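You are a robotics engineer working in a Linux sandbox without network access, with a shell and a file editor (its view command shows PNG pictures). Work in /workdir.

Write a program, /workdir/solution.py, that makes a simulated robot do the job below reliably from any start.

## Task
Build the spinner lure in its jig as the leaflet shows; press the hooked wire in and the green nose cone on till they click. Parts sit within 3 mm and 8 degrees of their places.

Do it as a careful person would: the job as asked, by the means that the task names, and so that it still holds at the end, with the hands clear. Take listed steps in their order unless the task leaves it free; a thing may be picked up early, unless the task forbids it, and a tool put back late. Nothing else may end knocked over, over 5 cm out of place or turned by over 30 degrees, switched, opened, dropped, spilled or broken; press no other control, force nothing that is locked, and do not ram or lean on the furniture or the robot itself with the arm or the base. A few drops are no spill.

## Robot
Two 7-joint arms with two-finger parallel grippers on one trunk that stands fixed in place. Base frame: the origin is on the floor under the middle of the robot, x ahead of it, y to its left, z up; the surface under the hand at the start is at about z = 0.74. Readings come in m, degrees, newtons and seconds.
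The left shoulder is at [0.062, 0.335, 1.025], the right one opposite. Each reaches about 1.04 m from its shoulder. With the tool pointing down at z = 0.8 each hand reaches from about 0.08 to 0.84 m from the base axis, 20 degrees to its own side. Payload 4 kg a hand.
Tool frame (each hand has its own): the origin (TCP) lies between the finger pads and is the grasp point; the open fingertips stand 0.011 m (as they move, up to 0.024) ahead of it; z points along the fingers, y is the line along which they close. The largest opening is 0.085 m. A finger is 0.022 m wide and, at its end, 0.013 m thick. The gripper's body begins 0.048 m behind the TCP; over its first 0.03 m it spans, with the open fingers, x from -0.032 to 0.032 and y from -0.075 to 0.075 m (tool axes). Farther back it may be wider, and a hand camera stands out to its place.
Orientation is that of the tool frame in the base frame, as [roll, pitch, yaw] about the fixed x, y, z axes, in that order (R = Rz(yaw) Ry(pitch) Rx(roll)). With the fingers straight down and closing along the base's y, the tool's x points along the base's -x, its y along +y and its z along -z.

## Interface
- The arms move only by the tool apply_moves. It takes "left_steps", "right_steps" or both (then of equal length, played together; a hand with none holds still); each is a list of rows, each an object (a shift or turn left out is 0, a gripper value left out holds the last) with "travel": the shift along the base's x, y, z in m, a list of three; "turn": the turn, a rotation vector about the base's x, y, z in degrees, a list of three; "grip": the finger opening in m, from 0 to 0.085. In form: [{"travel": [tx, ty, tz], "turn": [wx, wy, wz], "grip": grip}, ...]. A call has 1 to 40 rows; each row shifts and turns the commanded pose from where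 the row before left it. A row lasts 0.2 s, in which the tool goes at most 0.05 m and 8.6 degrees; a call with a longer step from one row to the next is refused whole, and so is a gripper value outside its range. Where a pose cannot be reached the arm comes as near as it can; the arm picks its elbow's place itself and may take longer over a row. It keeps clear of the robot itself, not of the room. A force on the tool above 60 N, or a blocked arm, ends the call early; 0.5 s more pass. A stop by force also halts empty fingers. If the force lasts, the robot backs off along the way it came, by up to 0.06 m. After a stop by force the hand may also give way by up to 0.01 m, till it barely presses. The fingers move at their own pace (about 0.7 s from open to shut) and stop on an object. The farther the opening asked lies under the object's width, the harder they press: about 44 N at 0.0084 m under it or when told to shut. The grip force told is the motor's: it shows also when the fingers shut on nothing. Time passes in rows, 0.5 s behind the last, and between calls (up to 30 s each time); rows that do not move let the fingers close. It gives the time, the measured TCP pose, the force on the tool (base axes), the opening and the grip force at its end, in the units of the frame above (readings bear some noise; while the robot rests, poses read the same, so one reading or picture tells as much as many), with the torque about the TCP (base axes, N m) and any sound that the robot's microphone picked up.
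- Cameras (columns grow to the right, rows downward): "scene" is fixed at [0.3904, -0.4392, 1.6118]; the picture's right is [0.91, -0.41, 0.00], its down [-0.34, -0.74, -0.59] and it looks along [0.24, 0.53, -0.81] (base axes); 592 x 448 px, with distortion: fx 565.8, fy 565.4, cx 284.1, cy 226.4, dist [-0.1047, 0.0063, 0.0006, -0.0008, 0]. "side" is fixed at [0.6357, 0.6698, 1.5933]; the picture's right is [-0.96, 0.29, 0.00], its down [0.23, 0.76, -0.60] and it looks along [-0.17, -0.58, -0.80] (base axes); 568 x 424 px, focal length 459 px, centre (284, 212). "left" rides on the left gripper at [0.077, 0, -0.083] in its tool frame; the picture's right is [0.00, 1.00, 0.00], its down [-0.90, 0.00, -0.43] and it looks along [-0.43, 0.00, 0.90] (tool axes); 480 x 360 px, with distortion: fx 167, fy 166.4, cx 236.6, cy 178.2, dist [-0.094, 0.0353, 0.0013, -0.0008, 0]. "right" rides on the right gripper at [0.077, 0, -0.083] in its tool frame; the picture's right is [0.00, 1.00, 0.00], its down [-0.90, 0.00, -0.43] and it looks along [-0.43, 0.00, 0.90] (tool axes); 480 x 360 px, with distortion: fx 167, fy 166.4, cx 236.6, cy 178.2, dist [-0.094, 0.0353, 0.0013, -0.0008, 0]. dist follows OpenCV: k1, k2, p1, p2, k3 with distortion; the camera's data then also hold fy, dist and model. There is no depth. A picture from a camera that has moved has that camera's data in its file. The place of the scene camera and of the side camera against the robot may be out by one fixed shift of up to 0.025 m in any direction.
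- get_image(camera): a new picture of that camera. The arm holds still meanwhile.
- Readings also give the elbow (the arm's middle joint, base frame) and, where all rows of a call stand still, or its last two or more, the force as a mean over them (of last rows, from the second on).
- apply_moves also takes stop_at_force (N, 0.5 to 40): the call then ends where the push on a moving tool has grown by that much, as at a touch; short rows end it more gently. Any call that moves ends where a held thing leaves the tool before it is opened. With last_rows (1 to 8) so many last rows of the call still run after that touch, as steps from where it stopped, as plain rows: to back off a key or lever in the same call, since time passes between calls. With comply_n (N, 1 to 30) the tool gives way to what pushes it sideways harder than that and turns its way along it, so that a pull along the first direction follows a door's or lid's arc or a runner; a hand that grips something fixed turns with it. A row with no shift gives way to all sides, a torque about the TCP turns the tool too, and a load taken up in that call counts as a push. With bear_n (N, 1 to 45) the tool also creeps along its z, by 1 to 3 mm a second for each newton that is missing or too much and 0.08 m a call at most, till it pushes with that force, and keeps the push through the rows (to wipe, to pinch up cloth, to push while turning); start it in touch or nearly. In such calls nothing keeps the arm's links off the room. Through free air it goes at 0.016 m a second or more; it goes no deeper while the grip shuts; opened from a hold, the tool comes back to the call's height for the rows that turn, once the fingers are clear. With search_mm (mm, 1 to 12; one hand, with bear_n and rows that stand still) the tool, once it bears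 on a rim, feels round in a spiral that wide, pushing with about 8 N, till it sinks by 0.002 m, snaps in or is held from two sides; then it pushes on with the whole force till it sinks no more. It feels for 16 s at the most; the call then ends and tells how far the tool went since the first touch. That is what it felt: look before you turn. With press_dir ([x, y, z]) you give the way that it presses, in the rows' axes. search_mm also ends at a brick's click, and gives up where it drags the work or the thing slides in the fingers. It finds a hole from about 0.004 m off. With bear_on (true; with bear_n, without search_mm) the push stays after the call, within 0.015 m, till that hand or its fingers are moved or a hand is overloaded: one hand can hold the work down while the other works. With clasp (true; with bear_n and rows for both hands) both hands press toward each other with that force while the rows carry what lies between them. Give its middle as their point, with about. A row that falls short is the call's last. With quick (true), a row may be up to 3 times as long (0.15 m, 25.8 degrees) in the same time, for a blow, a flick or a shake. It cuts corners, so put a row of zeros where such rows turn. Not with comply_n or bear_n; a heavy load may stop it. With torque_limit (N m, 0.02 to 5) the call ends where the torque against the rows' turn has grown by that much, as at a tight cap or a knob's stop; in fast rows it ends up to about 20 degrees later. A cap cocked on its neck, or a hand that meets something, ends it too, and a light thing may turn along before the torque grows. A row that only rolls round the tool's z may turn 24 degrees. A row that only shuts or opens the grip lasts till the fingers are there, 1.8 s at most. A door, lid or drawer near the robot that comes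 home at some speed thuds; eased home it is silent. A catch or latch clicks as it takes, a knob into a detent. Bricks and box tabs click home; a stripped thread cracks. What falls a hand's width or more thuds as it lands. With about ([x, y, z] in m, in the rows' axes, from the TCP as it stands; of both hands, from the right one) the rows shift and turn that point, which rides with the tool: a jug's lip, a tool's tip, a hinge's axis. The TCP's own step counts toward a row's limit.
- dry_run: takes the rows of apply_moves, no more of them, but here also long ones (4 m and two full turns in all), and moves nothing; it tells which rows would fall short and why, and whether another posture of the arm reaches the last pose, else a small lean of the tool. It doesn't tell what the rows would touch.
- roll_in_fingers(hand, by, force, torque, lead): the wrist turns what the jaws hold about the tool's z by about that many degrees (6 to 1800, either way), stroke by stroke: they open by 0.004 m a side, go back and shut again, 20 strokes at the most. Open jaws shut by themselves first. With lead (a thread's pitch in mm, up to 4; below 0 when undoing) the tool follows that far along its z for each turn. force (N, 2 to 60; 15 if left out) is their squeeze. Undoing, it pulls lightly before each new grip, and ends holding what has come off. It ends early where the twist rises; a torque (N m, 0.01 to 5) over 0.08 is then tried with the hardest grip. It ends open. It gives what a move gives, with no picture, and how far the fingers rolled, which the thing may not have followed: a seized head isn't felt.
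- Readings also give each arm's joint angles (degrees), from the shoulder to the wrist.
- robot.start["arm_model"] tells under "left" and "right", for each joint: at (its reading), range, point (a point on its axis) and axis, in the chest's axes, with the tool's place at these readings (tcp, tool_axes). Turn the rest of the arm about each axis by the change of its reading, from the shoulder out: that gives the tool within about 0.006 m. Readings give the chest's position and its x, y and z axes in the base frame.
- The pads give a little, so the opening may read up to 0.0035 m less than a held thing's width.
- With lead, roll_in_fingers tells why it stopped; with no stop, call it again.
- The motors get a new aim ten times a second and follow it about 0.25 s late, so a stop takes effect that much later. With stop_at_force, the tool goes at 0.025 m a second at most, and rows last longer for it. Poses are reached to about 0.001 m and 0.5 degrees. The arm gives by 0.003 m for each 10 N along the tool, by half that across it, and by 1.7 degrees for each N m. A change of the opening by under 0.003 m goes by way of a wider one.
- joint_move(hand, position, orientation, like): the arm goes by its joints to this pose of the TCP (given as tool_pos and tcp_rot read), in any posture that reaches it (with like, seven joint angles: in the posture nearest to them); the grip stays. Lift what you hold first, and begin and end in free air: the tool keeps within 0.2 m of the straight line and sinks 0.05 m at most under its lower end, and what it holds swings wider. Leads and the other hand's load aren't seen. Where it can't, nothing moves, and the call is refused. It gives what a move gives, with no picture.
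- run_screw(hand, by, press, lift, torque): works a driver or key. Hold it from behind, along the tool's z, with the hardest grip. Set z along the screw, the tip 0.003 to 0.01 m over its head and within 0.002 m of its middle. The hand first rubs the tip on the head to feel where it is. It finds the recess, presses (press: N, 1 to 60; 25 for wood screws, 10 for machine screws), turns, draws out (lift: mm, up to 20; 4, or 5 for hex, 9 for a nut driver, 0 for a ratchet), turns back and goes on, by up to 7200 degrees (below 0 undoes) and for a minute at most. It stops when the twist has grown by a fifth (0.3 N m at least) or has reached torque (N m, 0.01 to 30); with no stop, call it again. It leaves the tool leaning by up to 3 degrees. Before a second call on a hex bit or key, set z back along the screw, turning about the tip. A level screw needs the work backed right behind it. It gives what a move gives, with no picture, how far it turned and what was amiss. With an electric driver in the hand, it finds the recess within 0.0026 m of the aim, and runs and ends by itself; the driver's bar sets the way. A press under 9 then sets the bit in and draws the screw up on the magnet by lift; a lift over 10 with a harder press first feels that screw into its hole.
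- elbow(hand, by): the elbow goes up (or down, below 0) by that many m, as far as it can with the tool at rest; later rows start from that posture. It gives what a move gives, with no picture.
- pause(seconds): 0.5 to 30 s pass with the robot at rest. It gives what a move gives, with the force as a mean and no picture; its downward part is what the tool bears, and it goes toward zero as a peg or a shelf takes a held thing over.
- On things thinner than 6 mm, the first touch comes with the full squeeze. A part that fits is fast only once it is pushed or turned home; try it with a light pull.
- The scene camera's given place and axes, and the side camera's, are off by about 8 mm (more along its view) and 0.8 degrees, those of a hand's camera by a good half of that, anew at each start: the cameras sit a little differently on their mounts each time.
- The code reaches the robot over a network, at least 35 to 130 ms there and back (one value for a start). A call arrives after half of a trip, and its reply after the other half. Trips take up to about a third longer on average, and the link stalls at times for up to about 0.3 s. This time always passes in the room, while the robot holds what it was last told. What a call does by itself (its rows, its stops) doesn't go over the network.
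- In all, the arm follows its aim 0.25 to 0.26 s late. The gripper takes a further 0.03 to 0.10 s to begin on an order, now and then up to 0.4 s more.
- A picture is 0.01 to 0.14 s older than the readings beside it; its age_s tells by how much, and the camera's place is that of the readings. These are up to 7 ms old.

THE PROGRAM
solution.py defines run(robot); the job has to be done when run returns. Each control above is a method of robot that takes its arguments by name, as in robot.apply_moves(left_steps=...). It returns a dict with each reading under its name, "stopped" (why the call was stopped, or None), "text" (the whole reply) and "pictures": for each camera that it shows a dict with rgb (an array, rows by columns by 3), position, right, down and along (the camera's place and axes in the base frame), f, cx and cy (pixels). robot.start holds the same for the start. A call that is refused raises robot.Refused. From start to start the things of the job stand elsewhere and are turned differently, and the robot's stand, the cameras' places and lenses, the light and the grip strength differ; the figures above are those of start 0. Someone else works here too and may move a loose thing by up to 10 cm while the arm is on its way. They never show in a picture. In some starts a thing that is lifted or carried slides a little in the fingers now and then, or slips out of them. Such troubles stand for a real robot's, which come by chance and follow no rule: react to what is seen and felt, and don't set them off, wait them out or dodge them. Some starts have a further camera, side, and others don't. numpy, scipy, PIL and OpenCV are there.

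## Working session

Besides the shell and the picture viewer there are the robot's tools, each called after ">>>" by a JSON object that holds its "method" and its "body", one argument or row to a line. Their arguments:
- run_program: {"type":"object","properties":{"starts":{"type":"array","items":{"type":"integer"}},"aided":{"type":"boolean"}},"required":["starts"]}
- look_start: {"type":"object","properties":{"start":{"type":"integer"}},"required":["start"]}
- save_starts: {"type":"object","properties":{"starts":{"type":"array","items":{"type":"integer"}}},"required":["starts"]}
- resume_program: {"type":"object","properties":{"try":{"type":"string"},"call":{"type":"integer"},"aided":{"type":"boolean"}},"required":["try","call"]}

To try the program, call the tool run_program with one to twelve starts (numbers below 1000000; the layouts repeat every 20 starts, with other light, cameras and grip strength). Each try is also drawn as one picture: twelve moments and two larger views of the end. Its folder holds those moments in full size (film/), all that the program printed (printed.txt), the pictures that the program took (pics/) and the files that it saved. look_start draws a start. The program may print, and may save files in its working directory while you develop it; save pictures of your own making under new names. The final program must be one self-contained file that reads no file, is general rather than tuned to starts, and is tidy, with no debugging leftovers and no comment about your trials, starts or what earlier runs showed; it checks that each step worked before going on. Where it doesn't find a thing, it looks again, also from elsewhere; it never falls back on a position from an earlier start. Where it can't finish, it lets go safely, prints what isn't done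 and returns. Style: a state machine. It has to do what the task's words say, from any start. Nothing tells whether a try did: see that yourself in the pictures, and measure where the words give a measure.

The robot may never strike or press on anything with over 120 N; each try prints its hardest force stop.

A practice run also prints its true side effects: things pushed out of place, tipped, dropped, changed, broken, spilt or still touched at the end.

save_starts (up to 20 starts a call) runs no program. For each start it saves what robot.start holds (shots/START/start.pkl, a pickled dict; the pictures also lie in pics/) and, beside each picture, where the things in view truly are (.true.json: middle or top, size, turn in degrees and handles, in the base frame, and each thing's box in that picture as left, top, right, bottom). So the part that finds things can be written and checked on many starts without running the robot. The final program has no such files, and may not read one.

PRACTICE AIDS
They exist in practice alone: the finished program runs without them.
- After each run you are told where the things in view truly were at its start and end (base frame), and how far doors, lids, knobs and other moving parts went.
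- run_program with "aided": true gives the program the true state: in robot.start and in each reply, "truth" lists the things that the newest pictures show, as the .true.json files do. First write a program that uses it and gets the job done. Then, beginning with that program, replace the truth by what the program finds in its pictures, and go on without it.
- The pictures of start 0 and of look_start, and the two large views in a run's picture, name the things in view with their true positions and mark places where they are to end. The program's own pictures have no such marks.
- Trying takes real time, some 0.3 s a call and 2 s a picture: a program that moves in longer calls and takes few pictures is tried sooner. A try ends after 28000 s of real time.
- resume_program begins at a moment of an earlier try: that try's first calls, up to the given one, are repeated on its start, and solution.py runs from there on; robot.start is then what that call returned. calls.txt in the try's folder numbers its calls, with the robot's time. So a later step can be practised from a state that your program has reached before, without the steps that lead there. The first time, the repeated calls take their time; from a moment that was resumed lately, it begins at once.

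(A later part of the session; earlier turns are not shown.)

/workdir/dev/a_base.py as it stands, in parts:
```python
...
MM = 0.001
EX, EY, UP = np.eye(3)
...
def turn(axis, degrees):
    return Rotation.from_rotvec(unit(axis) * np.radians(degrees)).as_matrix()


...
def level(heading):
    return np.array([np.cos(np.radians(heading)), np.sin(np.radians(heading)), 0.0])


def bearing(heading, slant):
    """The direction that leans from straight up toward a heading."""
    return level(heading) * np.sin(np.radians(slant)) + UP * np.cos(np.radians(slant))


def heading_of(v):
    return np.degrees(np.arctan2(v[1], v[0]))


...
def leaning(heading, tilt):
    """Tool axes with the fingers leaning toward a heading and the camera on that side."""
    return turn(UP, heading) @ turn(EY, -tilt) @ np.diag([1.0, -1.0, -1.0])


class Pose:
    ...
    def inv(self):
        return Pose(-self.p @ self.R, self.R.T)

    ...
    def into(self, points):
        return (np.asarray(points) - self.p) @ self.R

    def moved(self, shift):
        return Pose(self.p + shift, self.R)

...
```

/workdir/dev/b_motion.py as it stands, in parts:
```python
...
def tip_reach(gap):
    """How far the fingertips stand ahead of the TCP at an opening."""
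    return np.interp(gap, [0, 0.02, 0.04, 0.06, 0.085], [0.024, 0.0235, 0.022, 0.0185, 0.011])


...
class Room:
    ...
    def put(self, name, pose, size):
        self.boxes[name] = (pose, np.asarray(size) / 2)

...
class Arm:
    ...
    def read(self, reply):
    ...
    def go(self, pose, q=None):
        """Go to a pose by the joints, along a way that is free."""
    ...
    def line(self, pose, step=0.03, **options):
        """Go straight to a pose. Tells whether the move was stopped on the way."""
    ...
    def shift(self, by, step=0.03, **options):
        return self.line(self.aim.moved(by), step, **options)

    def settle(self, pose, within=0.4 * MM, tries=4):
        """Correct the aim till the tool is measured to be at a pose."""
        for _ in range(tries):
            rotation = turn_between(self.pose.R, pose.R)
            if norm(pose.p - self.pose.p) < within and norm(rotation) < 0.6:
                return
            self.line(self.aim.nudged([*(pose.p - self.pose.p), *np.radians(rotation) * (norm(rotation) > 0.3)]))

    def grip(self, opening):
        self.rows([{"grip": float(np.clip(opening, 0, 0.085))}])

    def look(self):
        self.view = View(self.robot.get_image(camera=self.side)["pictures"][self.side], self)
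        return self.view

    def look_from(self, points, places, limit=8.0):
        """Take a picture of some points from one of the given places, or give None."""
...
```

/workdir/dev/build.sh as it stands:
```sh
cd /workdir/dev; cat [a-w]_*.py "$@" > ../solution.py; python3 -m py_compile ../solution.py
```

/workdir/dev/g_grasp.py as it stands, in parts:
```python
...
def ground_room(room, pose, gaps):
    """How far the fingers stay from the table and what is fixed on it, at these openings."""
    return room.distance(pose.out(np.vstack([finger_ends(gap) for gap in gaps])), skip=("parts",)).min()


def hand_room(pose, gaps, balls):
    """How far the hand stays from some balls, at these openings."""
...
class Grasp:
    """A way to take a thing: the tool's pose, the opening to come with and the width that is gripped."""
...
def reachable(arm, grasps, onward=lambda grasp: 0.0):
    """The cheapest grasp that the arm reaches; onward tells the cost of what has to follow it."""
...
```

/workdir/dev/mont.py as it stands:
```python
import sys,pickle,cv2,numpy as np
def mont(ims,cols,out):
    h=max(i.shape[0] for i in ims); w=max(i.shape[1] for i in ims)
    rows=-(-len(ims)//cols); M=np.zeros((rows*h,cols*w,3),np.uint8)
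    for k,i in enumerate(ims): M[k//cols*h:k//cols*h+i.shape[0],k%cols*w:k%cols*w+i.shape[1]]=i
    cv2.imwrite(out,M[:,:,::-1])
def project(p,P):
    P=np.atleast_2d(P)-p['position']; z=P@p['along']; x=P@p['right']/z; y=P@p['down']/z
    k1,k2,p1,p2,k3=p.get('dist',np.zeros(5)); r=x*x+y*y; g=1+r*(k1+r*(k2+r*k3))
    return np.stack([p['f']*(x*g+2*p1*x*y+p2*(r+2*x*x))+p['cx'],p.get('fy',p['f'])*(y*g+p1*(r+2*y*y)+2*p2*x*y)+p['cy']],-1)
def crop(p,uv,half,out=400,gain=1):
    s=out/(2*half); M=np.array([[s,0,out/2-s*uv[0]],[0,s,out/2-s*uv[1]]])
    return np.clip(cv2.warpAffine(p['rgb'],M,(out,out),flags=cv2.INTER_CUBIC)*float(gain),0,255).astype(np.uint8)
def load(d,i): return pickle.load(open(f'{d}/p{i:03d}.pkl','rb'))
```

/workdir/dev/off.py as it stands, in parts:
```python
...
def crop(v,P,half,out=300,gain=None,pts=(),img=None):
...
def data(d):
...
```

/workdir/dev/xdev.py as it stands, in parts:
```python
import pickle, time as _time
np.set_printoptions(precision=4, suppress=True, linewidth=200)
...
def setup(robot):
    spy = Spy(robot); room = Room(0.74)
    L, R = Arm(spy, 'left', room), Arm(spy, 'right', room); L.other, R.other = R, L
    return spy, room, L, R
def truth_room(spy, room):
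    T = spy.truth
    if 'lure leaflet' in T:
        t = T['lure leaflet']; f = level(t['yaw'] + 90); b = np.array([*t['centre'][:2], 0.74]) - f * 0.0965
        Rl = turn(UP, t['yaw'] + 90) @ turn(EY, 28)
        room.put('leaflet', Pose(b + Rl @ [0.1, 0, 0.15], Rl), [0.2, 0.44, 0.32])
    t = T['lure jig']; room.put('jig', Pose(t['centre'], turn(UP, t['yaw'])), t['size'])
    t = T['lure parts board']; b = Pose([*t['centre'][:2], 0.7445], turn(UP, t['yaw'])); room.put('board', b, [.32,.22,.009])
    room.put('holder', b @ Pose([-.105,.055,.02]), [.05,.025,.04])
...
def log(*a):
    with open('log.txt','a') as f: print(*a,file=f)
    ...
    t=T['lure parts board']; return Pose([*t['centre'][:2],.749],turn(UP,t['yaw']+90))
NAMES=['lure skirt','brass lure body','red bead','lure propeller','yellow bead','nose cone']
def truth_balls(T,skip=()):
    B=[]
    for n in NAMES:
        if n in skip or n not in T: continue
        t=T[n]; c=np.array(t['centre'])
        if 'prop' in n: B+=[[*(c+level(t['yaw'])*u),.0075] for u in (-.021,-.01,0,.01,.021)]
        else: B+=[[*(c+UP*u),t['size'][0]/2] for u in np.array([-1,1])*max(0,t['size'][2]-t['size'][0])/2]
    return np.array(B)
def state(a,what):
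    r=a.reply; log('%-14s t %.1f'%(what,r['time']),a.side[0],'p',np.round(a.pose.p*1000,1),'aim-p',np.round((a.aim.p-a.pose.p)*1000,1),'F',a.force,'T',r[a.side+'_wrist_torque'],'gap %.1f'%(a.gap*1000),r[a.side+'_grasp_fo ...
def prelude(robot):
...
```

View /workdir/runs/008_start39/film.png

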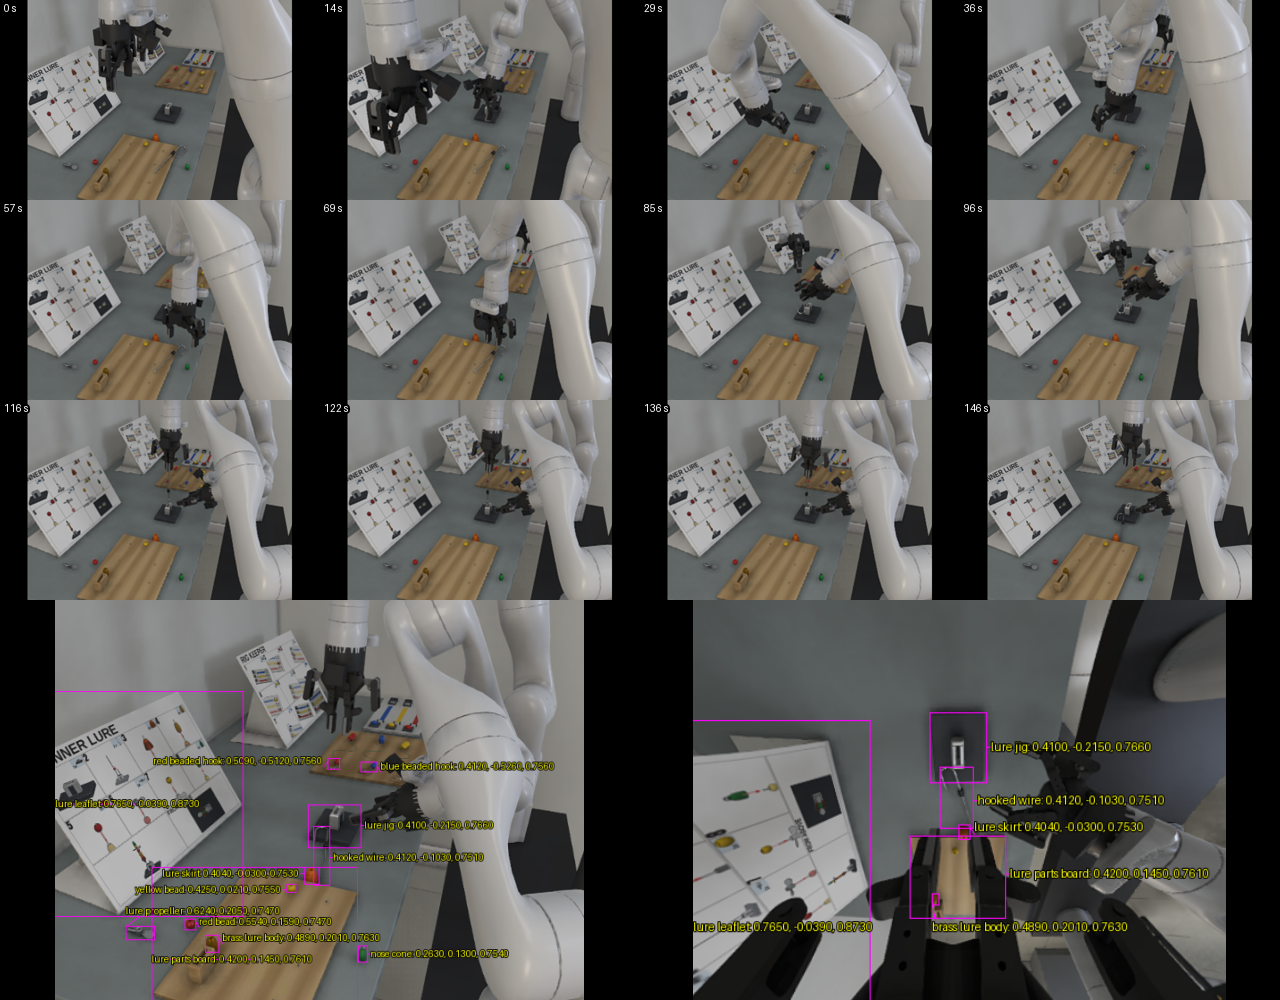

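```bash
cd /workdir/dev; sed -i "s/k.startswith(('left_','right_','chest'))/k.startswith(('left','right','chest'))/" xdev.py
cat > /tmp/t.py <<'E'
exec(open('off.py').read())
ims=[]
for d in ('008_start22','008_start39','008_start25'):
    V=data(d)
    for v in V:
        if v.tag in('offer','taken','over'):
            t=v.truth['hooked wire']; ims.append(crop(v,np.array(t['centre'])-(0.02*UP if v.tag=='over' else 0),.09,280,gain=1.2))
mont(ims,6,'../v/a.png')
V=data('008_start22'); mont([crop(v,[.41,-.265,.85],.11,700,gain=1.2) for v in V[-3:-1]],2,'../v/b.png')
E
time python3 /tmp/t.py
```

```text
008_start22 left mad 0.098 [ 0.4 -0.   0.6] [-1.1  4.9  7.3] [-0.22  0.23 -0.3 ] -0.21
008_start22 right mad 0.062 [-0.2 -0.2 -1.1] [ 6.3  0.8 -8.5] [0.27 0.01 0.21] -0.15
008_start39 left mad 0.067 [-0.1  0.2 -0.6] [ 4.5  1.  -3.9] [ 0.54 -0.08  0.08] 0.02
008_start39 right mad 0.057 [-0.3  0.3  0.7] [ 8.3  0.7 -3.4] [ 0.    0.07 -0.3 ] -0.04
008_start25 left mad 0.071 [ 0.   0.1 -0.4] [-8.7  1.  12. ] [-0.3   0.52 -0.  ] -0.03
008_start25 right mad 0.061 [-0.2  0.1  0.2] [-7.4  0.4  1.5] [-0.17 -0.34 -0.32] -0.06
real	0m3.436s
user	0m3.353s
sys	0m0.253s
```

View /workdir/v/a.png

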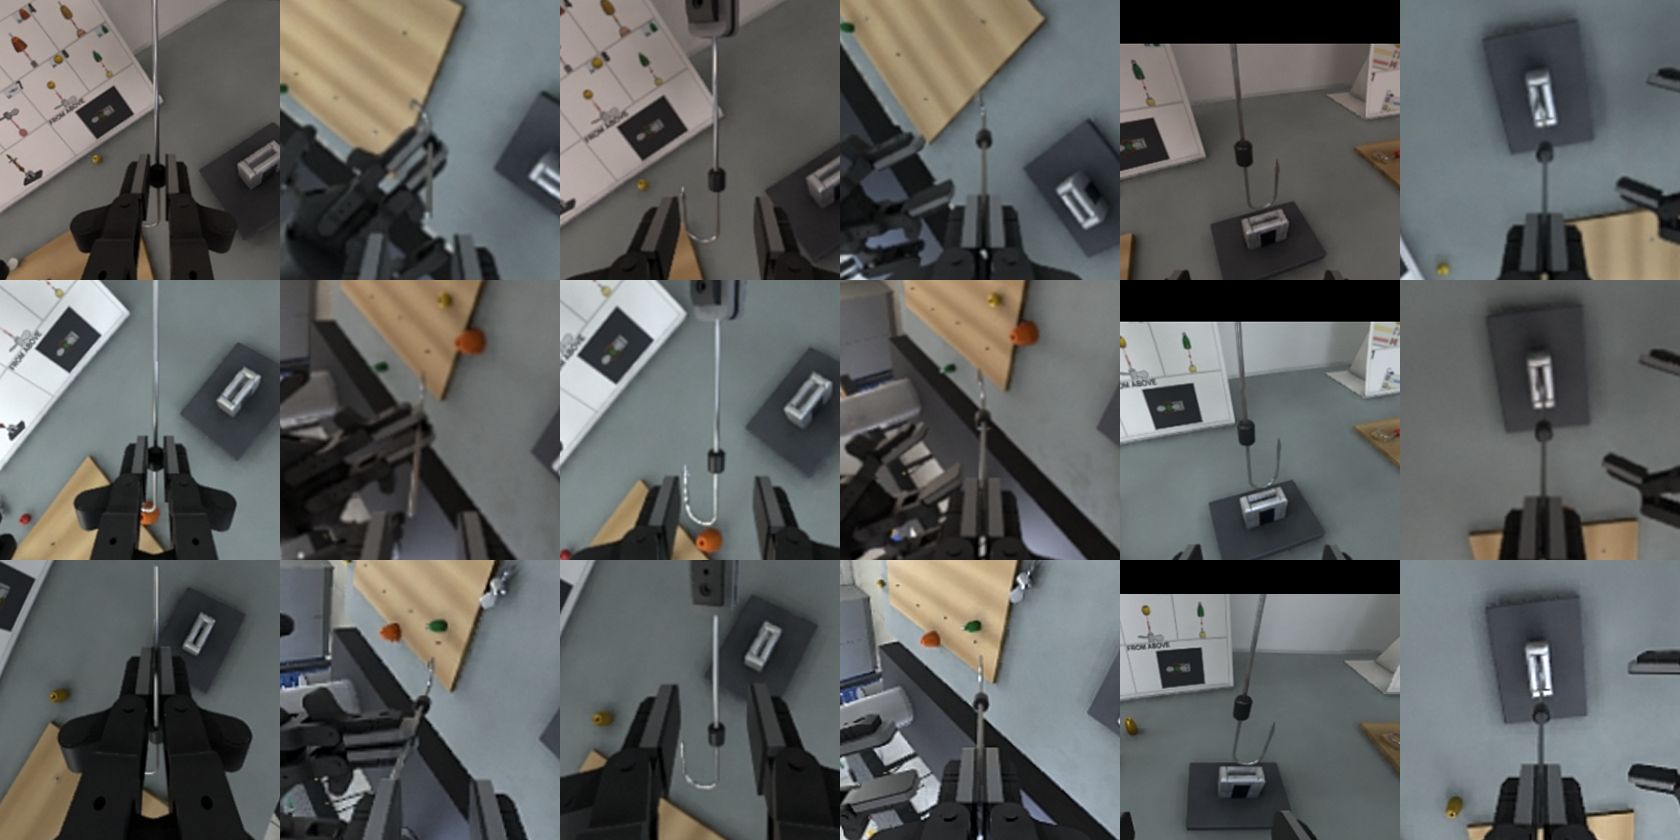

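View /workdir/v/b.png

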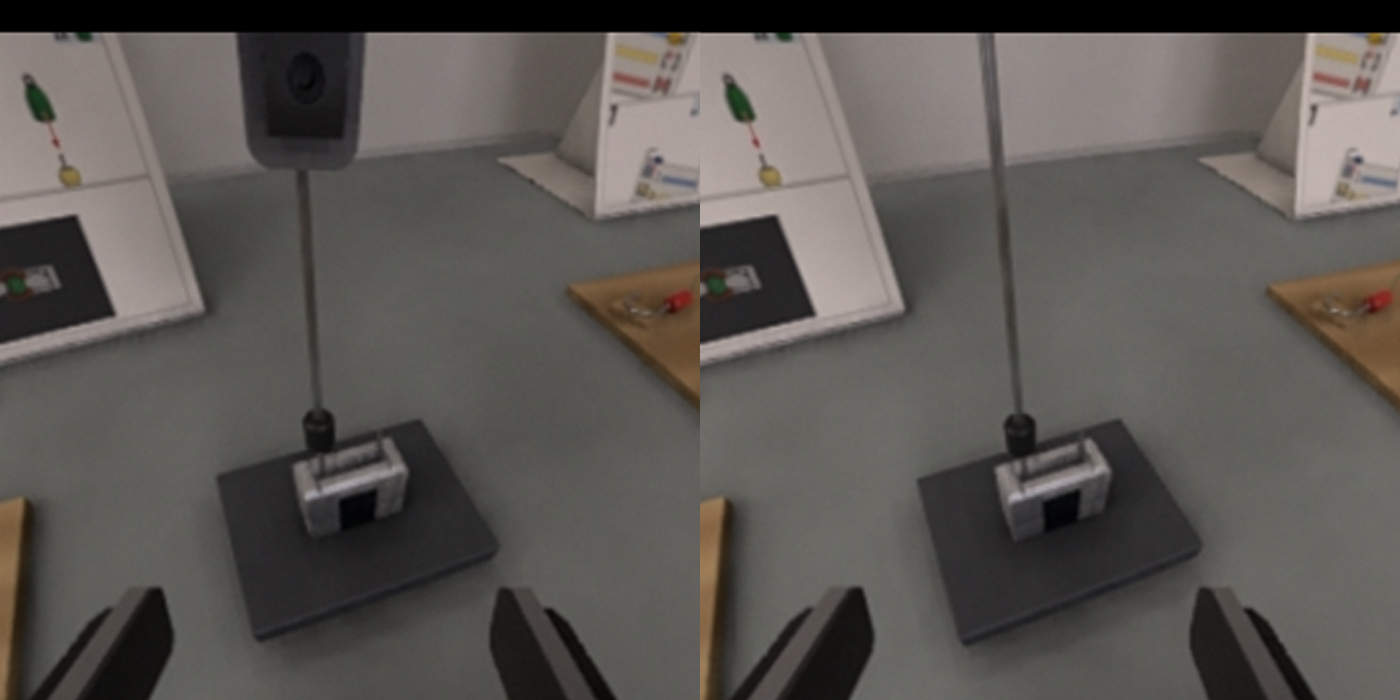

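```bash
cd /workdir/dev; tail -3 ../runs/008_start22/calls.txt | cut -c1-200; cat >> xdev.py <<'E'
def resumed(robot,run):
    s=pickle.load(open('/workdir/runs/007_start22/start.pkl','rb')) if not os.path.exists('/workdir/runs/%s/start.pkl'%run) else pickle.load(open('/workdir/runs/%s/start.pkl'%run,'rb'))
    log([k for k in robot.start])
    r=robot.pause(seconds=.5); st=dict(s); st.update(r); st['truth']=s['truth']+list(r.get('truth') or []); robot.start=st
    spy,room,L,R=setup(robot); C=pickle.load(open('/workdir/runs/%s/lens.pkl'%run,'rb')); pickle.dump(C,open('lens.pkl','wb'))
    L.lens,R.lens=Pose(*C['left']),Pose(*C['right']); L.look(); R.look()
    truth_room(spy, room); room.put('parts',Pose([.5,.1,.74]),[.7,.8,.07])
    return spy,room,L,R
E
sed -i 's/^import pickle, time as _time/import pickle, os, time as _time/' xdev.py
cat > e6.py <<'E'
KINDS={'lure skirt':(.026,.027,.009),'brass lure body':(.028,.019,.012),'red bead':(.015,.018,.0075),'lure propeller':(.014,.011,.007),'yellow bead':(.013,.016,.0065),'nose cone':(.027,.015,.007)}
def part_grasps(room,point,width,headings,others,own):
    out=[]
    for hd in headings:
        axes=leaning(hd,38)
        for spare in (.016,.011,.007):
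            gaps=np.linspace(width,width+spare,3)
            for m in np.arange(.008,.0019,-.0005):
                pose=Pose(point-axes@[-.011+m,0,tip_reach(width)-m],axes)
                if ground_room(room,pose,gaps)>.8*MM:
                    free=min(hand_room(pose,gaps,others),.004)
                    out.append(Grasp(pose,width+spare,width,8*np.clip(1-m/.004,0,1)**2+6*(1-free/.004)**2+120*(.016-spare))); break
    return out
def run(robot):
    spy,room,L,R=resumed(robot,'008_start22'); T=spy.truth
    w=T['hooked wire']; A=np.array(w['centre'])-level(w['yaw'])*.011; log(w); tip=.9305; seat=.7555+.0675
    room.put('wire',Pose([*A[:2],.85]),[.012,.012,.165])
    R.grip(.085); L.shift([0,.08,.05])
    pts=np.array([[*A[:2],z] for z in (.82,.96)])
    spy.tag='side'; v=R.look_from(pts,[np.array([*A[:2],.89])+.17*bearing(hd,sl) for sl in (65,55) for hd in (-130,-110,-150)]); log(np.round(R.q),R.lens.p)
    for n in NAMES:
        h,wd,gz=KINDS[n]; t=T[n]; base=np.array([*t['centre'][:2],.749 if t['foot_top_z'][0]>.745 else .74])
        keyed=n in('lure propeller','nose cone')
        hs=range(-150,91,15) if not keyed else [t['yaw'],t['yaw']+180]
        g=reachable(L,part_grasps(room,base+gz*UP,wd,hs,truth_balls(T,[n]),None))
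        log('\n',n,g.pose.into(base+gz*UP),heading_of(g.pose.z),g.cost,np.round(g.q))
        L.grip(g.opening); L.go(g.above,g.q); spy.tag=n+':above'; L.look()
        L.line(g.pose.moved(.012*UP)); L.settle(g.pose.moved(.012*UP))
        L.shift(-.012*UP,stop_at_force=3); state(L,'down'); spy.tag=n+':down'; L.look()
        L.grip(0); state(L,'shut'); held=L.pose.inv()@Pose(base,turn(UP,heading_of(g.pose.z)))
        L.shift(.05*UP); spy.tag=n+':lifted'; L.look(); log(T[n],'believed',(L.pose@held).p)
        L.load=np.array([[*held.out([0,0,h/2]),h/2]])
        P=Pose([*A[:2],tip+.015],turn(UP,-90 if keyed else -60)); 
        L.go(P.moved(.01*UP)@held.inv()); L.settle(P@held.inv()); spy.tag=n+':over'; L.look(); R.look(); log(T[n],A,np.round(L.q))
        L.shift(-.012*UP,stop_at_force=3)
        for k in range(8 if n!='nose cone' else 24):
            L.shift(-.0015*UP,stop_at_force=10); state(L,'%.1f'%((L.pose@held).p[2]*1000))
            if L.force[2]>18: break
        if n!='nose cone':
            while (L.pose@held).p[2]>seat-.004:
                st=L.shift(-.01*UP,stop_at_force=4); state(L,'%.1f'%((L.pose@held).p[2]*1000))
                if st: break
        spy.tag=n+':seated'; R.look(); log(T[n])
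        L.grip(g.opening); state(L,'open'); L.load=np.zeros((0,4))
        L.shift(-level(heading_of(L.pose.z))*.03+.012*UP); spy.tag=n+':left'; L.look(); L.shift(-level(heading_of(L.pose.z))*.03+.04*UP); R.look(); log(T[n],T['lure jig']); seat=T[n]['foot_top_z'][1]
    spy.tag='end'
    for hd in (180,140,40): L.look_from(pts,[np.array([*A[:2],.88])+.15*bearing(hd+d,sl) for sl in (75,65,55) for d in (0,-20,20)])
E
sh build.sh xdev.py e6.py
```

```text
123 164.2 s apply_moves
124 164.3 s get_image
125 164.3 s get_image
```

>>> {"method": "resume_program", "body": {
  "try": "008_start22",
  "call": 126,
  "aided": true
}}

```text
refused: call: 1 to 125 in that try
```

>>> {"method": "resume_program", "body": {
  "try": "008_start22",
  "call": 125,
  "aided": true
}}

```text
start 22: the program ran to its end; ended at 465 s after 294 calls; force stops 0; side effects: none; picture: runs/009_start22/film.png
truly, at the start (base frame, m): lure skirt middle [0.405, 0.281, 0.753], turned -21.0 degrees; brass lure body middle [0.463, 0.193, 0.763], turned 112.0 degrees; red bead middle [0.523, 0.246, 0.747], turned -123.0 degrees; lure propeller middle [0.482, 0.122, 0.756], turned 89.0 degrees; yellow bead middle [0.586, -0.055, 0.746], turned 74.0 degrees; hooked wire middle [0.385, 0.015, 0.752], turned -145.0 degrees; nose cone middle [0.271, 0.119, 0.763], turned -86.0 degrees; lure jig middle [0.41, -0.265, 0.766], turned -90.0 degrees; lure parts board middle [0.374, 0.059, 0.761], turned -90.0 degrees; lure leaflet middle [0.715, -0.009, 0.873], turned -88.0 degrees
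truly, at the end (base frame, m): lure skirt middle [0.408, -0.253, 0.837], turned 67.0 degrees; brass lure body middle [0.408, -0.253, 0.864], turned -159.0 degrees; red bead middle [0.408, -0.253, 0.885], turned -33.0 degrees; lure propeller middle [0.407, -0.253, 0.9], turned -90.0 degrees; yellow bead middle [0.408, -0.253, 0.913], turned 90.0 degrees; hooked wire middle [0.408, -0.264, 0.843], turned -87.0 degrees; nose cone middle [0.408, -0.253, 0.935], turned 89.0 degrees; lure jig middle [0.409, -0.266, 0.766], turned -88.0 degrees; yellow beaded hook middle [0.327, -0.558, 0.756], turned -82.0 degrees; blue beaded hook middle [0.413, -0.576, 0.756], turned -96.0 degrees; red beaded hook middle [0.509, -0.562, 0.756], turned -76.0 degrees; lure parts board middle [0.374, 0.059, 0.761], turned -91.0 degrees; rig parts board middle [0.42, -0.675, 0.747], turned -90.0 degrees; red rig braid middle [0.508, -0.669, 0.75]; lure leaflet middle [0.715, -0.009, 0.873], turned -88.0 degrees; yellow lead weight middle [0.346, -0.747, 0.757], turned -104.0 degrees
```

```bash
cd /workdir/runs; cut -c1-175 009_start22/log.txt | sed 's/ T \[[^]]*\]//' | awk '!/^9[23][0-9]\.[0-9] / || ++n%3==0 || /F.*(  [3-9]\.|[1-9][0-9]\.[0-9]\]|heard)/'
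```

```text
['stopped', 'text', 'time', 'left_tool_pos', 'left_tcp_rot', 'left_wrist_force', 'left_wrist_torque', 'left_finger_gap', 'left_grasp_force', 'left_joint angles', 'left_elbow',
{'name': 'hooked wire', 'centre': [0.408, -0.264, 0.843], 'size': [0.034, 0.012, 0.175], 'yaw': -87.0, 'tilt': 0, 'foot_top_z': [0.756, 0.931]}
[-40.  47.   0. 108. 145. -80. -16.] [ 0.0833  0.0008 -0.0915]

 lure skirt [-0.0055 -0.      0.0175] -150.0 0.0 [-28.  57. -40.  90.  11.  75. 138.]
down           t 203.0 l p [410.4 283.6 766.5] aim-p [ 0.4  0.6 -0.1] F [-1.2 -0.4 -0.7] gap 42.8 0.1  
shut           t 204.2 l p [410.2 283.6 766.5] aim-p [ 0.6  0.6 -0.1] F [0.  0.4 0.1] gap 25.7 21.6  
{'name': 'lure skirt', 'centre': [0.405, 0.281, 0.803], 'size': [0.027, 0.027, 0.026], 'yaw': -21.0, 'tilt': 0, 'foot_top_z': [0.79, 0.816]} believed [0.4052 0.2815 0.7908]
{'name': 'lure skirt', 'centre': [0.408, -0.254, 0.958], 'size': [0.027, 0.027, 0.026], 'yaw': 69.0, 'tilt': 0, 'foot_top_z': [0.945, 0.971]} [ 0.4074 -0.253   0.843 ] [  30. 
929.0          t 222.9 l p [ 404.5 -248.5  955.5] aim-p [ 0.1 -0.2 -0.6] F [0.3 0.3 2.2] gap 25.7 20.9  
923.8          t 225.2 l p [ 404.7 -248.3  950.3] aim-p [-0.1 -0.4  0.1] F [ 0.   0.3 -0.2] gap 25.7 21.9  
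910.5          t 227.8 l p [ 404.5 -248.2  937. ] aim-p [ 0.1 -0.5  0.4] F [-1.2 -0.3  0.3] gap 25.7 22.1  
900.5          t 228.8 l p [ 404.2 -248.1  927. ] aim-p [ 0.4 -0.6  0.4] F [1.1 0.2 0. ] gap 25.7 21.8  
890.0          t 229.9 l p [ 404.1 -248.1  916.5] aim-p [ 0.5 -0.6  0.9] F [0.7 0.7 0.6] gap 25.7 21.4  
880.7          t 230.9 l p [ 404.3 -248.2  907.2] aim-p [ 0.3 -0.5  0.2] F [ 0.5  0.8 -0.1] gap 25.7 21.6  
870.7          t 231.8 l p [ 404.5 -248.3  897.2] aim-p [ 0.1 -0.4  0.2] F [-0.4  0.6  0. ] gap 25.7 21.6  
860.8          t 233.6 l p [ 404.6 -248.4  887.3] aim-p [ 0.  -0.3  0.1] F [-0.3  2.3 -1. ] gap 25.7 22.2  
861.3          t 234.5 l p [ 404.6 -248.3  887.8] aim-p [0. 0. 0.] F [-1.   2.   0.9] gap 25.7 22.0 stopped in row 1 (left hand): the force on the tool ch
{'name': 'lure skirt', 'centre': [0.408, -0.254, 0.874], 'size': [0.027, 0.027, 0.026], 'yaw': 69.0, 'tilt': 0, 'foot_top_z': [0.861, 0.887]}
open           t 235.5 l p [ 405.  -249.4  886.9] aim-p [-0.4  1.1  0.9] F [-0.6 -0.6  0. ] gap 43.4 0.1  
{'name': 'lure skirt', 'centre': [0.408, -0.253, 0.837], 'size': [0.027, 0.027, 0.026], 'yaw': 67.0, 'tilt': 0, 'foot_top_z': [0.824, 0.85]} {'name': 'lure jig', 'centre': [0.

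 brass lure body [-0.0035 -0.      0.016 ] -150.0 0.0 [-11.  57. -29.  77.  -0.  79. 138.]
down           t 254.2 l p [469.5 195.9 775.3] aim-p [0.1 0.3 0.4] F [-0.2  0.1 -0.6] gap 34.7 0.1  
shut           t 255.5 l p [469.4 196.  775.3] aim-p [0.2 0.2 0.4] F [0.2 0.7 0.6] gap 18.9 21.6  
{'name': 'brass lure body', 'centre': [0.464, 0.193, 0.814], 'size': [0.019, 0.019, 0.028], 'yaw': 112.0, 'tilt': 0, 'foot_top_z': [0.8, 0.828]} believed [0.4635 0.1932 0.7999
{'name': 'brass lure body', 'centre': [0.408, -0.253, 0.96], 'size': [0.019, 0.019, 0.028], 'yaw': -159.0, 'tilt': 0, 'foot_top_z': [0.946, 0.974]} [ 0.4074 -0.253   0.843 ] [
933.3          t 270.2 l p [ 405.6 -247.3  959.6] aim-p [-1.   0.4 -0.6] F [-0.5  0.1 -0.9] gap 18.9 22.3  
928.8          t 272.5 l p [ 404.8 -247.4  955.1] aim-p [-0.2  0.5 -0.6] F [-1.1 -0.2 -0.1] gap 18.9 21.7  
924.4          t 274.8 l p [ 404.7 -247.4  950.7] aim-p [-0.1  0.5 -0.7] F [-0.3 -0.1 -0.5] gap 18.9 22.1  
912.4          t 276.5 l p [ 404.7 -247.4  938.7] aim-p [-0.1  0.5 -0.2] F [ 0.7  0.7 -1.2] gap 18.9 21.6  
902.6          t 277.5 l p [ 404.9 -247.2  928.9] aim-p [-0.3  0.3 -0.4] F [-0.8 -0.8  0.1] gap 18.9 21.7  
892.2          t 278.4 l p [ 404.  -247.6  918.5] aim-p [0.6 0.7 0. ] F [-0.4 -0.7 -1.3] gap 18.9 22.4  
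881.8          t 279.4 l p [ 404.8 -246.8  908.1] aim-p [-0.2 -0.1  0.4] F [-0.5  0.3  0.1] gap 18.9 22.2  
871.7          t 280.4 l p [ 404.5 -246.4  898. ] aim-p [ 0.1 -0.5  0.5] F [-0.1  0.  -1.8] gap 18.9 22.2  
861.4          t 281.3 l p [ 405.  -246.7  887.7] aim-p [-0.4 -0.2  0.8] F [-0.1 -0.6 -0.8] gap 18.9 22.2  
852.9          t 282.3 l p [ 404.7 -247.1  879.2] aim-p [-0.1  0.2 -0.7] F [1.5 0.2 0.9] gap 18.9 21.8  
849.8          t 283.4 l p [ 404.5 -247.5  876.1] aim-p [0. 0. 0.] F [0.1 0.9 1.5] gap 18.9 21.9 stopped in row 1 (left hand): the force on the tool chang
{'name': 'brass lure body', 'centre': [0.408, -0.253, 0.864], 'size': [0.019, 0.019, 0.028], 'yaw': -159.0, 'tilt': 0, 'foot_top_z': [0.85, 0.878]}
open           t 284.4 l p [ 405.5 -247.   876.3] aim-p [-1.  -0.5 -0.2] F [ 1.1 -0.6 -0.8] gap 34.8 0.1  
{'name': 'brass lure body', 'centre': [0.408, -0.253, 0.864], 'size': [0.019, 0.019, 0.028], 'yaw': -159.0, 'tilt': 0, 'foot_top_z': [0.85, 0.878]} {'name': 'lure jig', 'centr

 red bead [-0.0065 -0.      0.0191] -150.0 0.0 [-13.  64. -27.  61.   2.  90. 142.]
down           t 302.2 l p [528.6 249.  767.3] aim-p [ 0.6  0.  -0.4] F [0.1 0.5 0. ] gap 34.8 0.2  
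shut           t 303.4 l p [528.5 249.  767.2] aim-p [ 0.7  0.  -0.3] F [ 0.5 -0.9 -0.1] gap 17.9 21.8  
{'name': 'red bead', 'centre': [0.523, 0.246, 0.797], 'size': [0.018, 0.018, 0.015], 'yaw': -123.0, 'tilt': 0, 'foot_top_z': [0.789, 0.804]} believed [0.5232 0.2461 0.7892]
{'name': 'red bead', 'centre': [0.408, -0.253, 0.953], 'size': [0.018, 0.018, 0.015], 'yaw': -33.0, 'tilt': 0, 'foot_top_z': [0.945, 0.96]} [ 0.4074 -0.253   0.843 ] [  29.   
930.5          t 319.5 l p [ 404.7 -247.8  957.7] aim-p [ 0.   0.4 -0.1] F [ 0.9 -0.1  0.5] gap 17.9 21.5  
925.4          t 321.9 l p [ 404.8 -247.5  952.6] aim-p [-0.1  0.1  0.5] F [ 0.2  0.1 -0.2] gap 17.9 21.8  
921.4          t 324.2 l p [ 404.8 -247.7  948.6] aim-p [-0.1  0.3  0. ] F [-0.8  0.7  0.2] gap 17.9 22.1  
912.5          t 325.9 l p [ 404.9 -247.2  939.7] aim-p [-0.2 -0.2 -1.1] F [-0.5 -0.2  0.8] gap 17.9 21.5  
902.1          t 326.9 l p [ 404.5 -247.9  929.3] aim-p [ 0.2  0.5 -0.7] F [ 0.1 -0.4  0.2] gap 17.9 21.7  
892.1          t 327.8 l p [ 405.  -247.3  919.3] aim-p [-0.3 -0.1 -0.7] F [-0.5  0.4  0.8] gap 17.9 22.0  
881.6          t 328.8 l p [ 404.9 -247.1  908.8] aim-p [-0.2 -0.3 -0.2] F [ 0.4  0.  -0.4] gap 17.9 21.8  
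878.0          t 329.9 l p [ 404.7 -247.2  905.2] aim-p [0. 0. 0.] F [0.1 0.  0.3] gap 17.9 21.5 stopped in row 1 (left hand): the force on the tool chang
{'name': 'red bead', 'centre': [0.408, -0.253, 0.886], 'size': [0.018, 0.018, 0.015], 'yaw': -33.0, 'tilt': 1, 'foot_top_z': [0.878, 0.893]}
open           t 330.9 l p [ 404.5 -247.2  905.1] aim-p [0.2 0.  0.1] F [ 0.3 -0.9 -0.1] gap 33.5 0.0  
{'name': 'red bead', 'centre': [0.408, -0.253, 0.886], 'size': [0.018, 0.018, 0.015], 'yaw': -33.0, 'tilt': 0, 'foot_top_z': [0.878, 0.893]} {'name': 'lure jig', 'centre': [0.

 lure propeller [-0.007   0.      0.0197] 88.0 6.310887241768095e-30 [  34.   56.  -19.   76. -140.  -85.   26.]
down           t 343.3 l p [481.1 115.6 775.4] aim-p [-0.3  0.1 -0.9] F [0.5 0.  0.2] gap 26.2 0.1  
shut           t 344.3 l p [481.1 115.5 775.5] aim-p [-0.3  0.2 -1. ] F [0.3 0.  0.3] gap 12.5 22.0  
{'name': 'lure propeller', 'centre': [0.481, 0.122, 0.806], 'size': [0.056, 0.014, 0.014], 'yaw': 88.0, 'tilt': 0, 'foot_top_z': [0.799, 0.813]} believed [0.4811 0.1223 0.7984
{'name': 'lure propeller', 'centre': [0.407, -0.253, 0.952], 'size': [0.056, 0.014, 0.014], 'yaw': -90.0, 'tilt': 0, 'foot_top_z': [0.945, 0.959]} [ 0.4074 -0.253   0.843 ] [ 
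928.6          t 362.9 l p [ 407.3 -246.3  955.1] aim-p [ 0.2 -0.4  0.9] F [ 0.5 -0.1  0. ] gap 12.5 22.1  
924.1          t 365.2 l p [ 407.5 -246.3  950.6] aim-p [-0.  -0.4  0.9] F [ 0.2 -0.6 -0.4] gap 12.5 21.8  
911.3          t 367.7 l p [ 407.2 -246.2  937.8] aim-p [ 0.3 -0.5  0.7] F [-0.2 -0.8  0.7] gap 12.5 22.4  
901.1          t 368.8 l p [ 407.2 -246.3  927.6] aim-p [ 0.3 -0.4  0.9] F [0.1 0.1 0. ] gap 12.5 21.8  
893.1          t 369.8 l p [ 407.4 -246.7  919.6] aim-p [ 0.1 -0.  -1.1] F [ 0.4 -0.2  2.3] gap 12.5 21.8  
893.1          t 370.7 l p [ 407.5 -246.7  919.6] aim-p [0. 0. 0.] F [0.5 0.9 1.2] gap 12.5 21.8 stopped in row 1 (left hand): the force on the tool chang
{'name': 'lure propeller', 'centre': [0.407, -0.253, 0.9], 'size': [0.056, 0.014, 0.014], 'yaw': -90.0, 'tilt': 0, 'foot_top_z': [0.893, 0.907]}
open           t 372.2 l p [ 407.4 -246.6  919.5] aim-p [ 0.1 -0.1  0.1] F [-0.3 -0.1  0.5] gap 27.7 0.0  
{'name': 'lure propeller', 'centre': [0.407, -0.253, 0.9], 'size': [0.056, 0.014, 0.014], 'yaw': -90.0, 'tilt': 0, 'foot_top_z': [0.893, 0.907]} {'name': 'lure jig', 'centre':

 yellow bead [-0.007  -0.      0.0196] -75.0 6.310887241768095e-30 [ 22.  48.  -0.  92. -67.  32. 109.]
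down           t 382.7 l p [584.6 -48.5 766.8] aim-p [0.5 0.  0.2] F [0.5 0.3 0.1] gap 32.5 0.1  
shut           t 383.7 l p [584.6 -48.5 766.8] aim-p [0.5 0.  0.2] F [0.  0.  0.8] gap 15.9 22.0  
{'name': 'yellow bead', 'centre': [0.587, -0.056, 0.797], 'size': [0.016, 0.016, 0.013], 'yaw': 74.0, 'tilt': 0, 'foot_top_z': [0.79, 0.803]} believed [ 0.5858 -0.0556  0.7898
{'name': 'yellow bead', 'centre': [0.408, -0.254, 0.952], 'size': [0.016, 0.016, 0.013], 'yaw': 89.0, 'tilt': 0, 'foot_top_z': [0.946, 0.959]} [ 0.4074 -0.253   0.843 ] [  30.
931.8          t 397.2 l p [ 405.1 -246.8  958.6] aim-p [-0.5 -0.3  0.3] F [-0.1  0.5  1.3] gap 15.9 21.9  
928.8          t 399.5 l p [ 405.2 -246.8  955.6] aim-p [-0.6 -0.3 -1.2] F [-0.6  0.6  0.5] gap 15.9 22.1  
928.5          t 400.2 l p [ 404.9 -246.9  955.3] aim-p [-0.3 -0.2 -2.4] F [-0.4  0.   4.5] gap 15.9 21.5  
923.3          t 401.8 l p [ 404.7 -247.2  950.1] aim-p [-0.1  0.1 -0.2] F [0.6 1.2 0.2] gap 15.9 22.3  
912.0          t 403.5 l p [ 404.8 -246.6  938.8] aim-p [-0.2 -0.5 -0.4] F [-0.4  0.9  0.6] gap 15.9 22.3  
906.8          t 404.7 l p [ 404.5 -247.3  933.6] aim-p [0. 0. 0.] F [-0.9  0.9  0.5] gap 15.9 22.0 stopped in row 1 (left hand): the force on the tool
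{'name': 'yellow bead', 'centre': [0.408, -0.254, 0.914], 'size': [0.016, 0.016, 0.013], 'yaw': 89.0, 'tilt': 0, 'foot_top_z': [0.907, 0.92]}
open           t 405.9 l p [ 405.6 -246.9  933.4] aim-p [-1.1 -0.4  0.2] F [-0.3  0.3 -0.3] gap 31.6 0.0  
{'name': 'yellow bead', 'centre': [0.408, -0.253, 0.913], 'size': [0.016, 0.016, 0.013], 'yaw': 90.0, 'tilt': 0, 'foot_top_z': [0.907, 0.92]} {'name': 'lure jig', 'centre': [0

 nose cone [-0.007   0.      0.0196] 94.0 6.310887241768095e-30 [  35.   52.  -42.  102. -142.  -83.  -11.]
down           t 422.8 l p [270.7 113.9 775.5] aim-p [-0.1 -0.2 -0.3] F [-0.5  0.2 -0.4] gap 31.6 0.0  
shut           t 423.8 l p [270.9 113.9 775.7] aim-p [-0.3 -0.2 -0.5] F [-0.9  0.   0. ] gap 15.0 21.4  
{'name': 'nose cone', 'centre': [0.271, 0.121, 0.813], 'size': [0.015, 0.015, 0.027], 'yaw': -86.0, 'tilt': 0, 'foot_top_z': [0.799, 0.827]} believed [0.2701 0.1202 0.7995]
{'name': 'nose cone', 'centre': [0.407, -0.254, 0.959], 'size': [0.015, 0.015, 0.027], 'yaw': 90.0, 'tilt': 1, 'foot_top_z': [0.945, 0.973]} [ 0.4074 -0.253   0.843 ] [ 34.  3
930.6          t 445.1 l p [ 406.2 -246.1  957.3] aim-p [ 0.3 -0.1 -0.4] F [ 0.4 -0.8  0.2] gap 15.0 21.9  
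925.3          t 447.4 l p [ 407.1 -246.4  952. ] aim-p [-0.6  0.2  0.4] F [ 0.3 -0.4 -0.2] gap 15.0 21.2  
922.1          t 449.7 l p [ 406.9 -246.7  948.8] aim-p [-0.4  0.5 -0.9] F [1.8 0.3 1.6] gap 15.0 22.0  
922.0          t 451.2 l p [ 407.2 -246.9  948.7] aim-p [-0.7  0.7 -3.8] F [-0.4  1.2  5.4] gap 15.0 21.6  
922.0          t 452.0 l p [ 407.2 -246.8  948.7] aim-p [-0.7  0.6 -5.3] F [0.6 0.7 7.1] gap 15.0 21.7  
921.0          t 453.5 l p [ 408.1 -246.4  947.7] aim-p [-1.6  0.2 -7.3] F [-0.8  1.6  9.6] gap 15.0 21.9  {'heard': 'snap'}
920.9          t 454.2 l p [ 408.  -246.4  947.6] aim-p [-1.5  0.2 -8.7] F [0.1 2.  9.9] gap 15.0 21.7  
920.9          t 455.0 l p [ 408.  -246.4  947.6] aim-p [ -1.5   0.2 -10.2] F [-1.3  3.6 12.9] gap 15.0 22.1  
920.8          t 455.8 l p [ 408.  -246.4  947.5] aim-p [ -1.5   0.2 -11.6] F [-0.8  3.7 15.9] gap 15.0 21.7  
920.2          t 456.5 l p [ 407.7 -246.9  946.8] aim-p [0. 0. 0.] F [-0.4  3.5 15.8] gap 15.0 21.9  
919.0          t 457.3 l p [ 408.  -247.   945.6] aim-p [-0.3  0.1 -0.3] F [-0.9  4.2 16.1] gap 15.0 22.0  
916.9          t 458.0 l p [ 407.9 -247.4  943.5] aim-p [-0.2  0.5  0.3] F [-0.8  1.7 15.6] gap 15.0 22.3  
915.7          t 458.8 l p [ 408.1 -247.5  942.3] aim-p [-0.4  0.6  0. ] F [-1.3  2.6 15. ] gap 15.0 22.1  
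914.6          t 459.6 l p [ 407.9 -247.6  941.2] aim-p [-0.2  0.7 -0.4] F [-1.1  0.8 15.6] gap 15.0 21.3  
914.6          t 460.3 l p [ 407.9 -247.7  941.2] aim-p [-0.2  0.8 -1.9] F [-1.1  2.1 16.2] gap 15.0 21.7  
914.6          t 461.1 l p [ 407.9 -247.7  941.2] aim-p [-0.2  0.8 -3.4] F [-1.7  3.2 20.3] gap 15.0 21.5  
{'name': 'nose cone', 'centre': [0.408, -0.253, 0.935], 'size': [0.015, 0.015, 0.027], 'yaw': 90.0, 'tilt': 0, 'foot_top_z': [0.921, 0.948]}
open           t 462.5 l p [ 408.1 -247.7  940.9] aim-p [-0.4  0.8 -3.1] F [-0.3 -0.1 -0.2] gap 30.7 0.0  
{'name': 'nose cone', 'centre': [0.408, -0.253, 0.935], 'size': [0.015, 0.015, 0.027], 'yaw': 89.0, 'tilt': 0, 'foot_top_z': [0.921, 0.948]} {'name': 'lure jig', 'centre': [0.
```

```bash
cd /workdir/dev; cat > /tmp/t.py <<'E'
exec(open('off.py').read())
V=data('009_start22'); ims=[]
for v in V:
    if ':' in v.tag:
        n,s=v.tag.split(':'); c=v.truth[n]['centre']
        if v.cam=='left' and s in('down','lifted','over'): ims.append(crop(v,c,.035,270,gain=1.6))
        if v.cam=='right': ims.append(crop(v,c,.04,270,gain=1.3))
mont(ims,6,'../v/a.png')
E
time python3 /tmp/t.py
```

```text
real	0m1.524s
user	0m1.234s
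sys	0m0.380s
```

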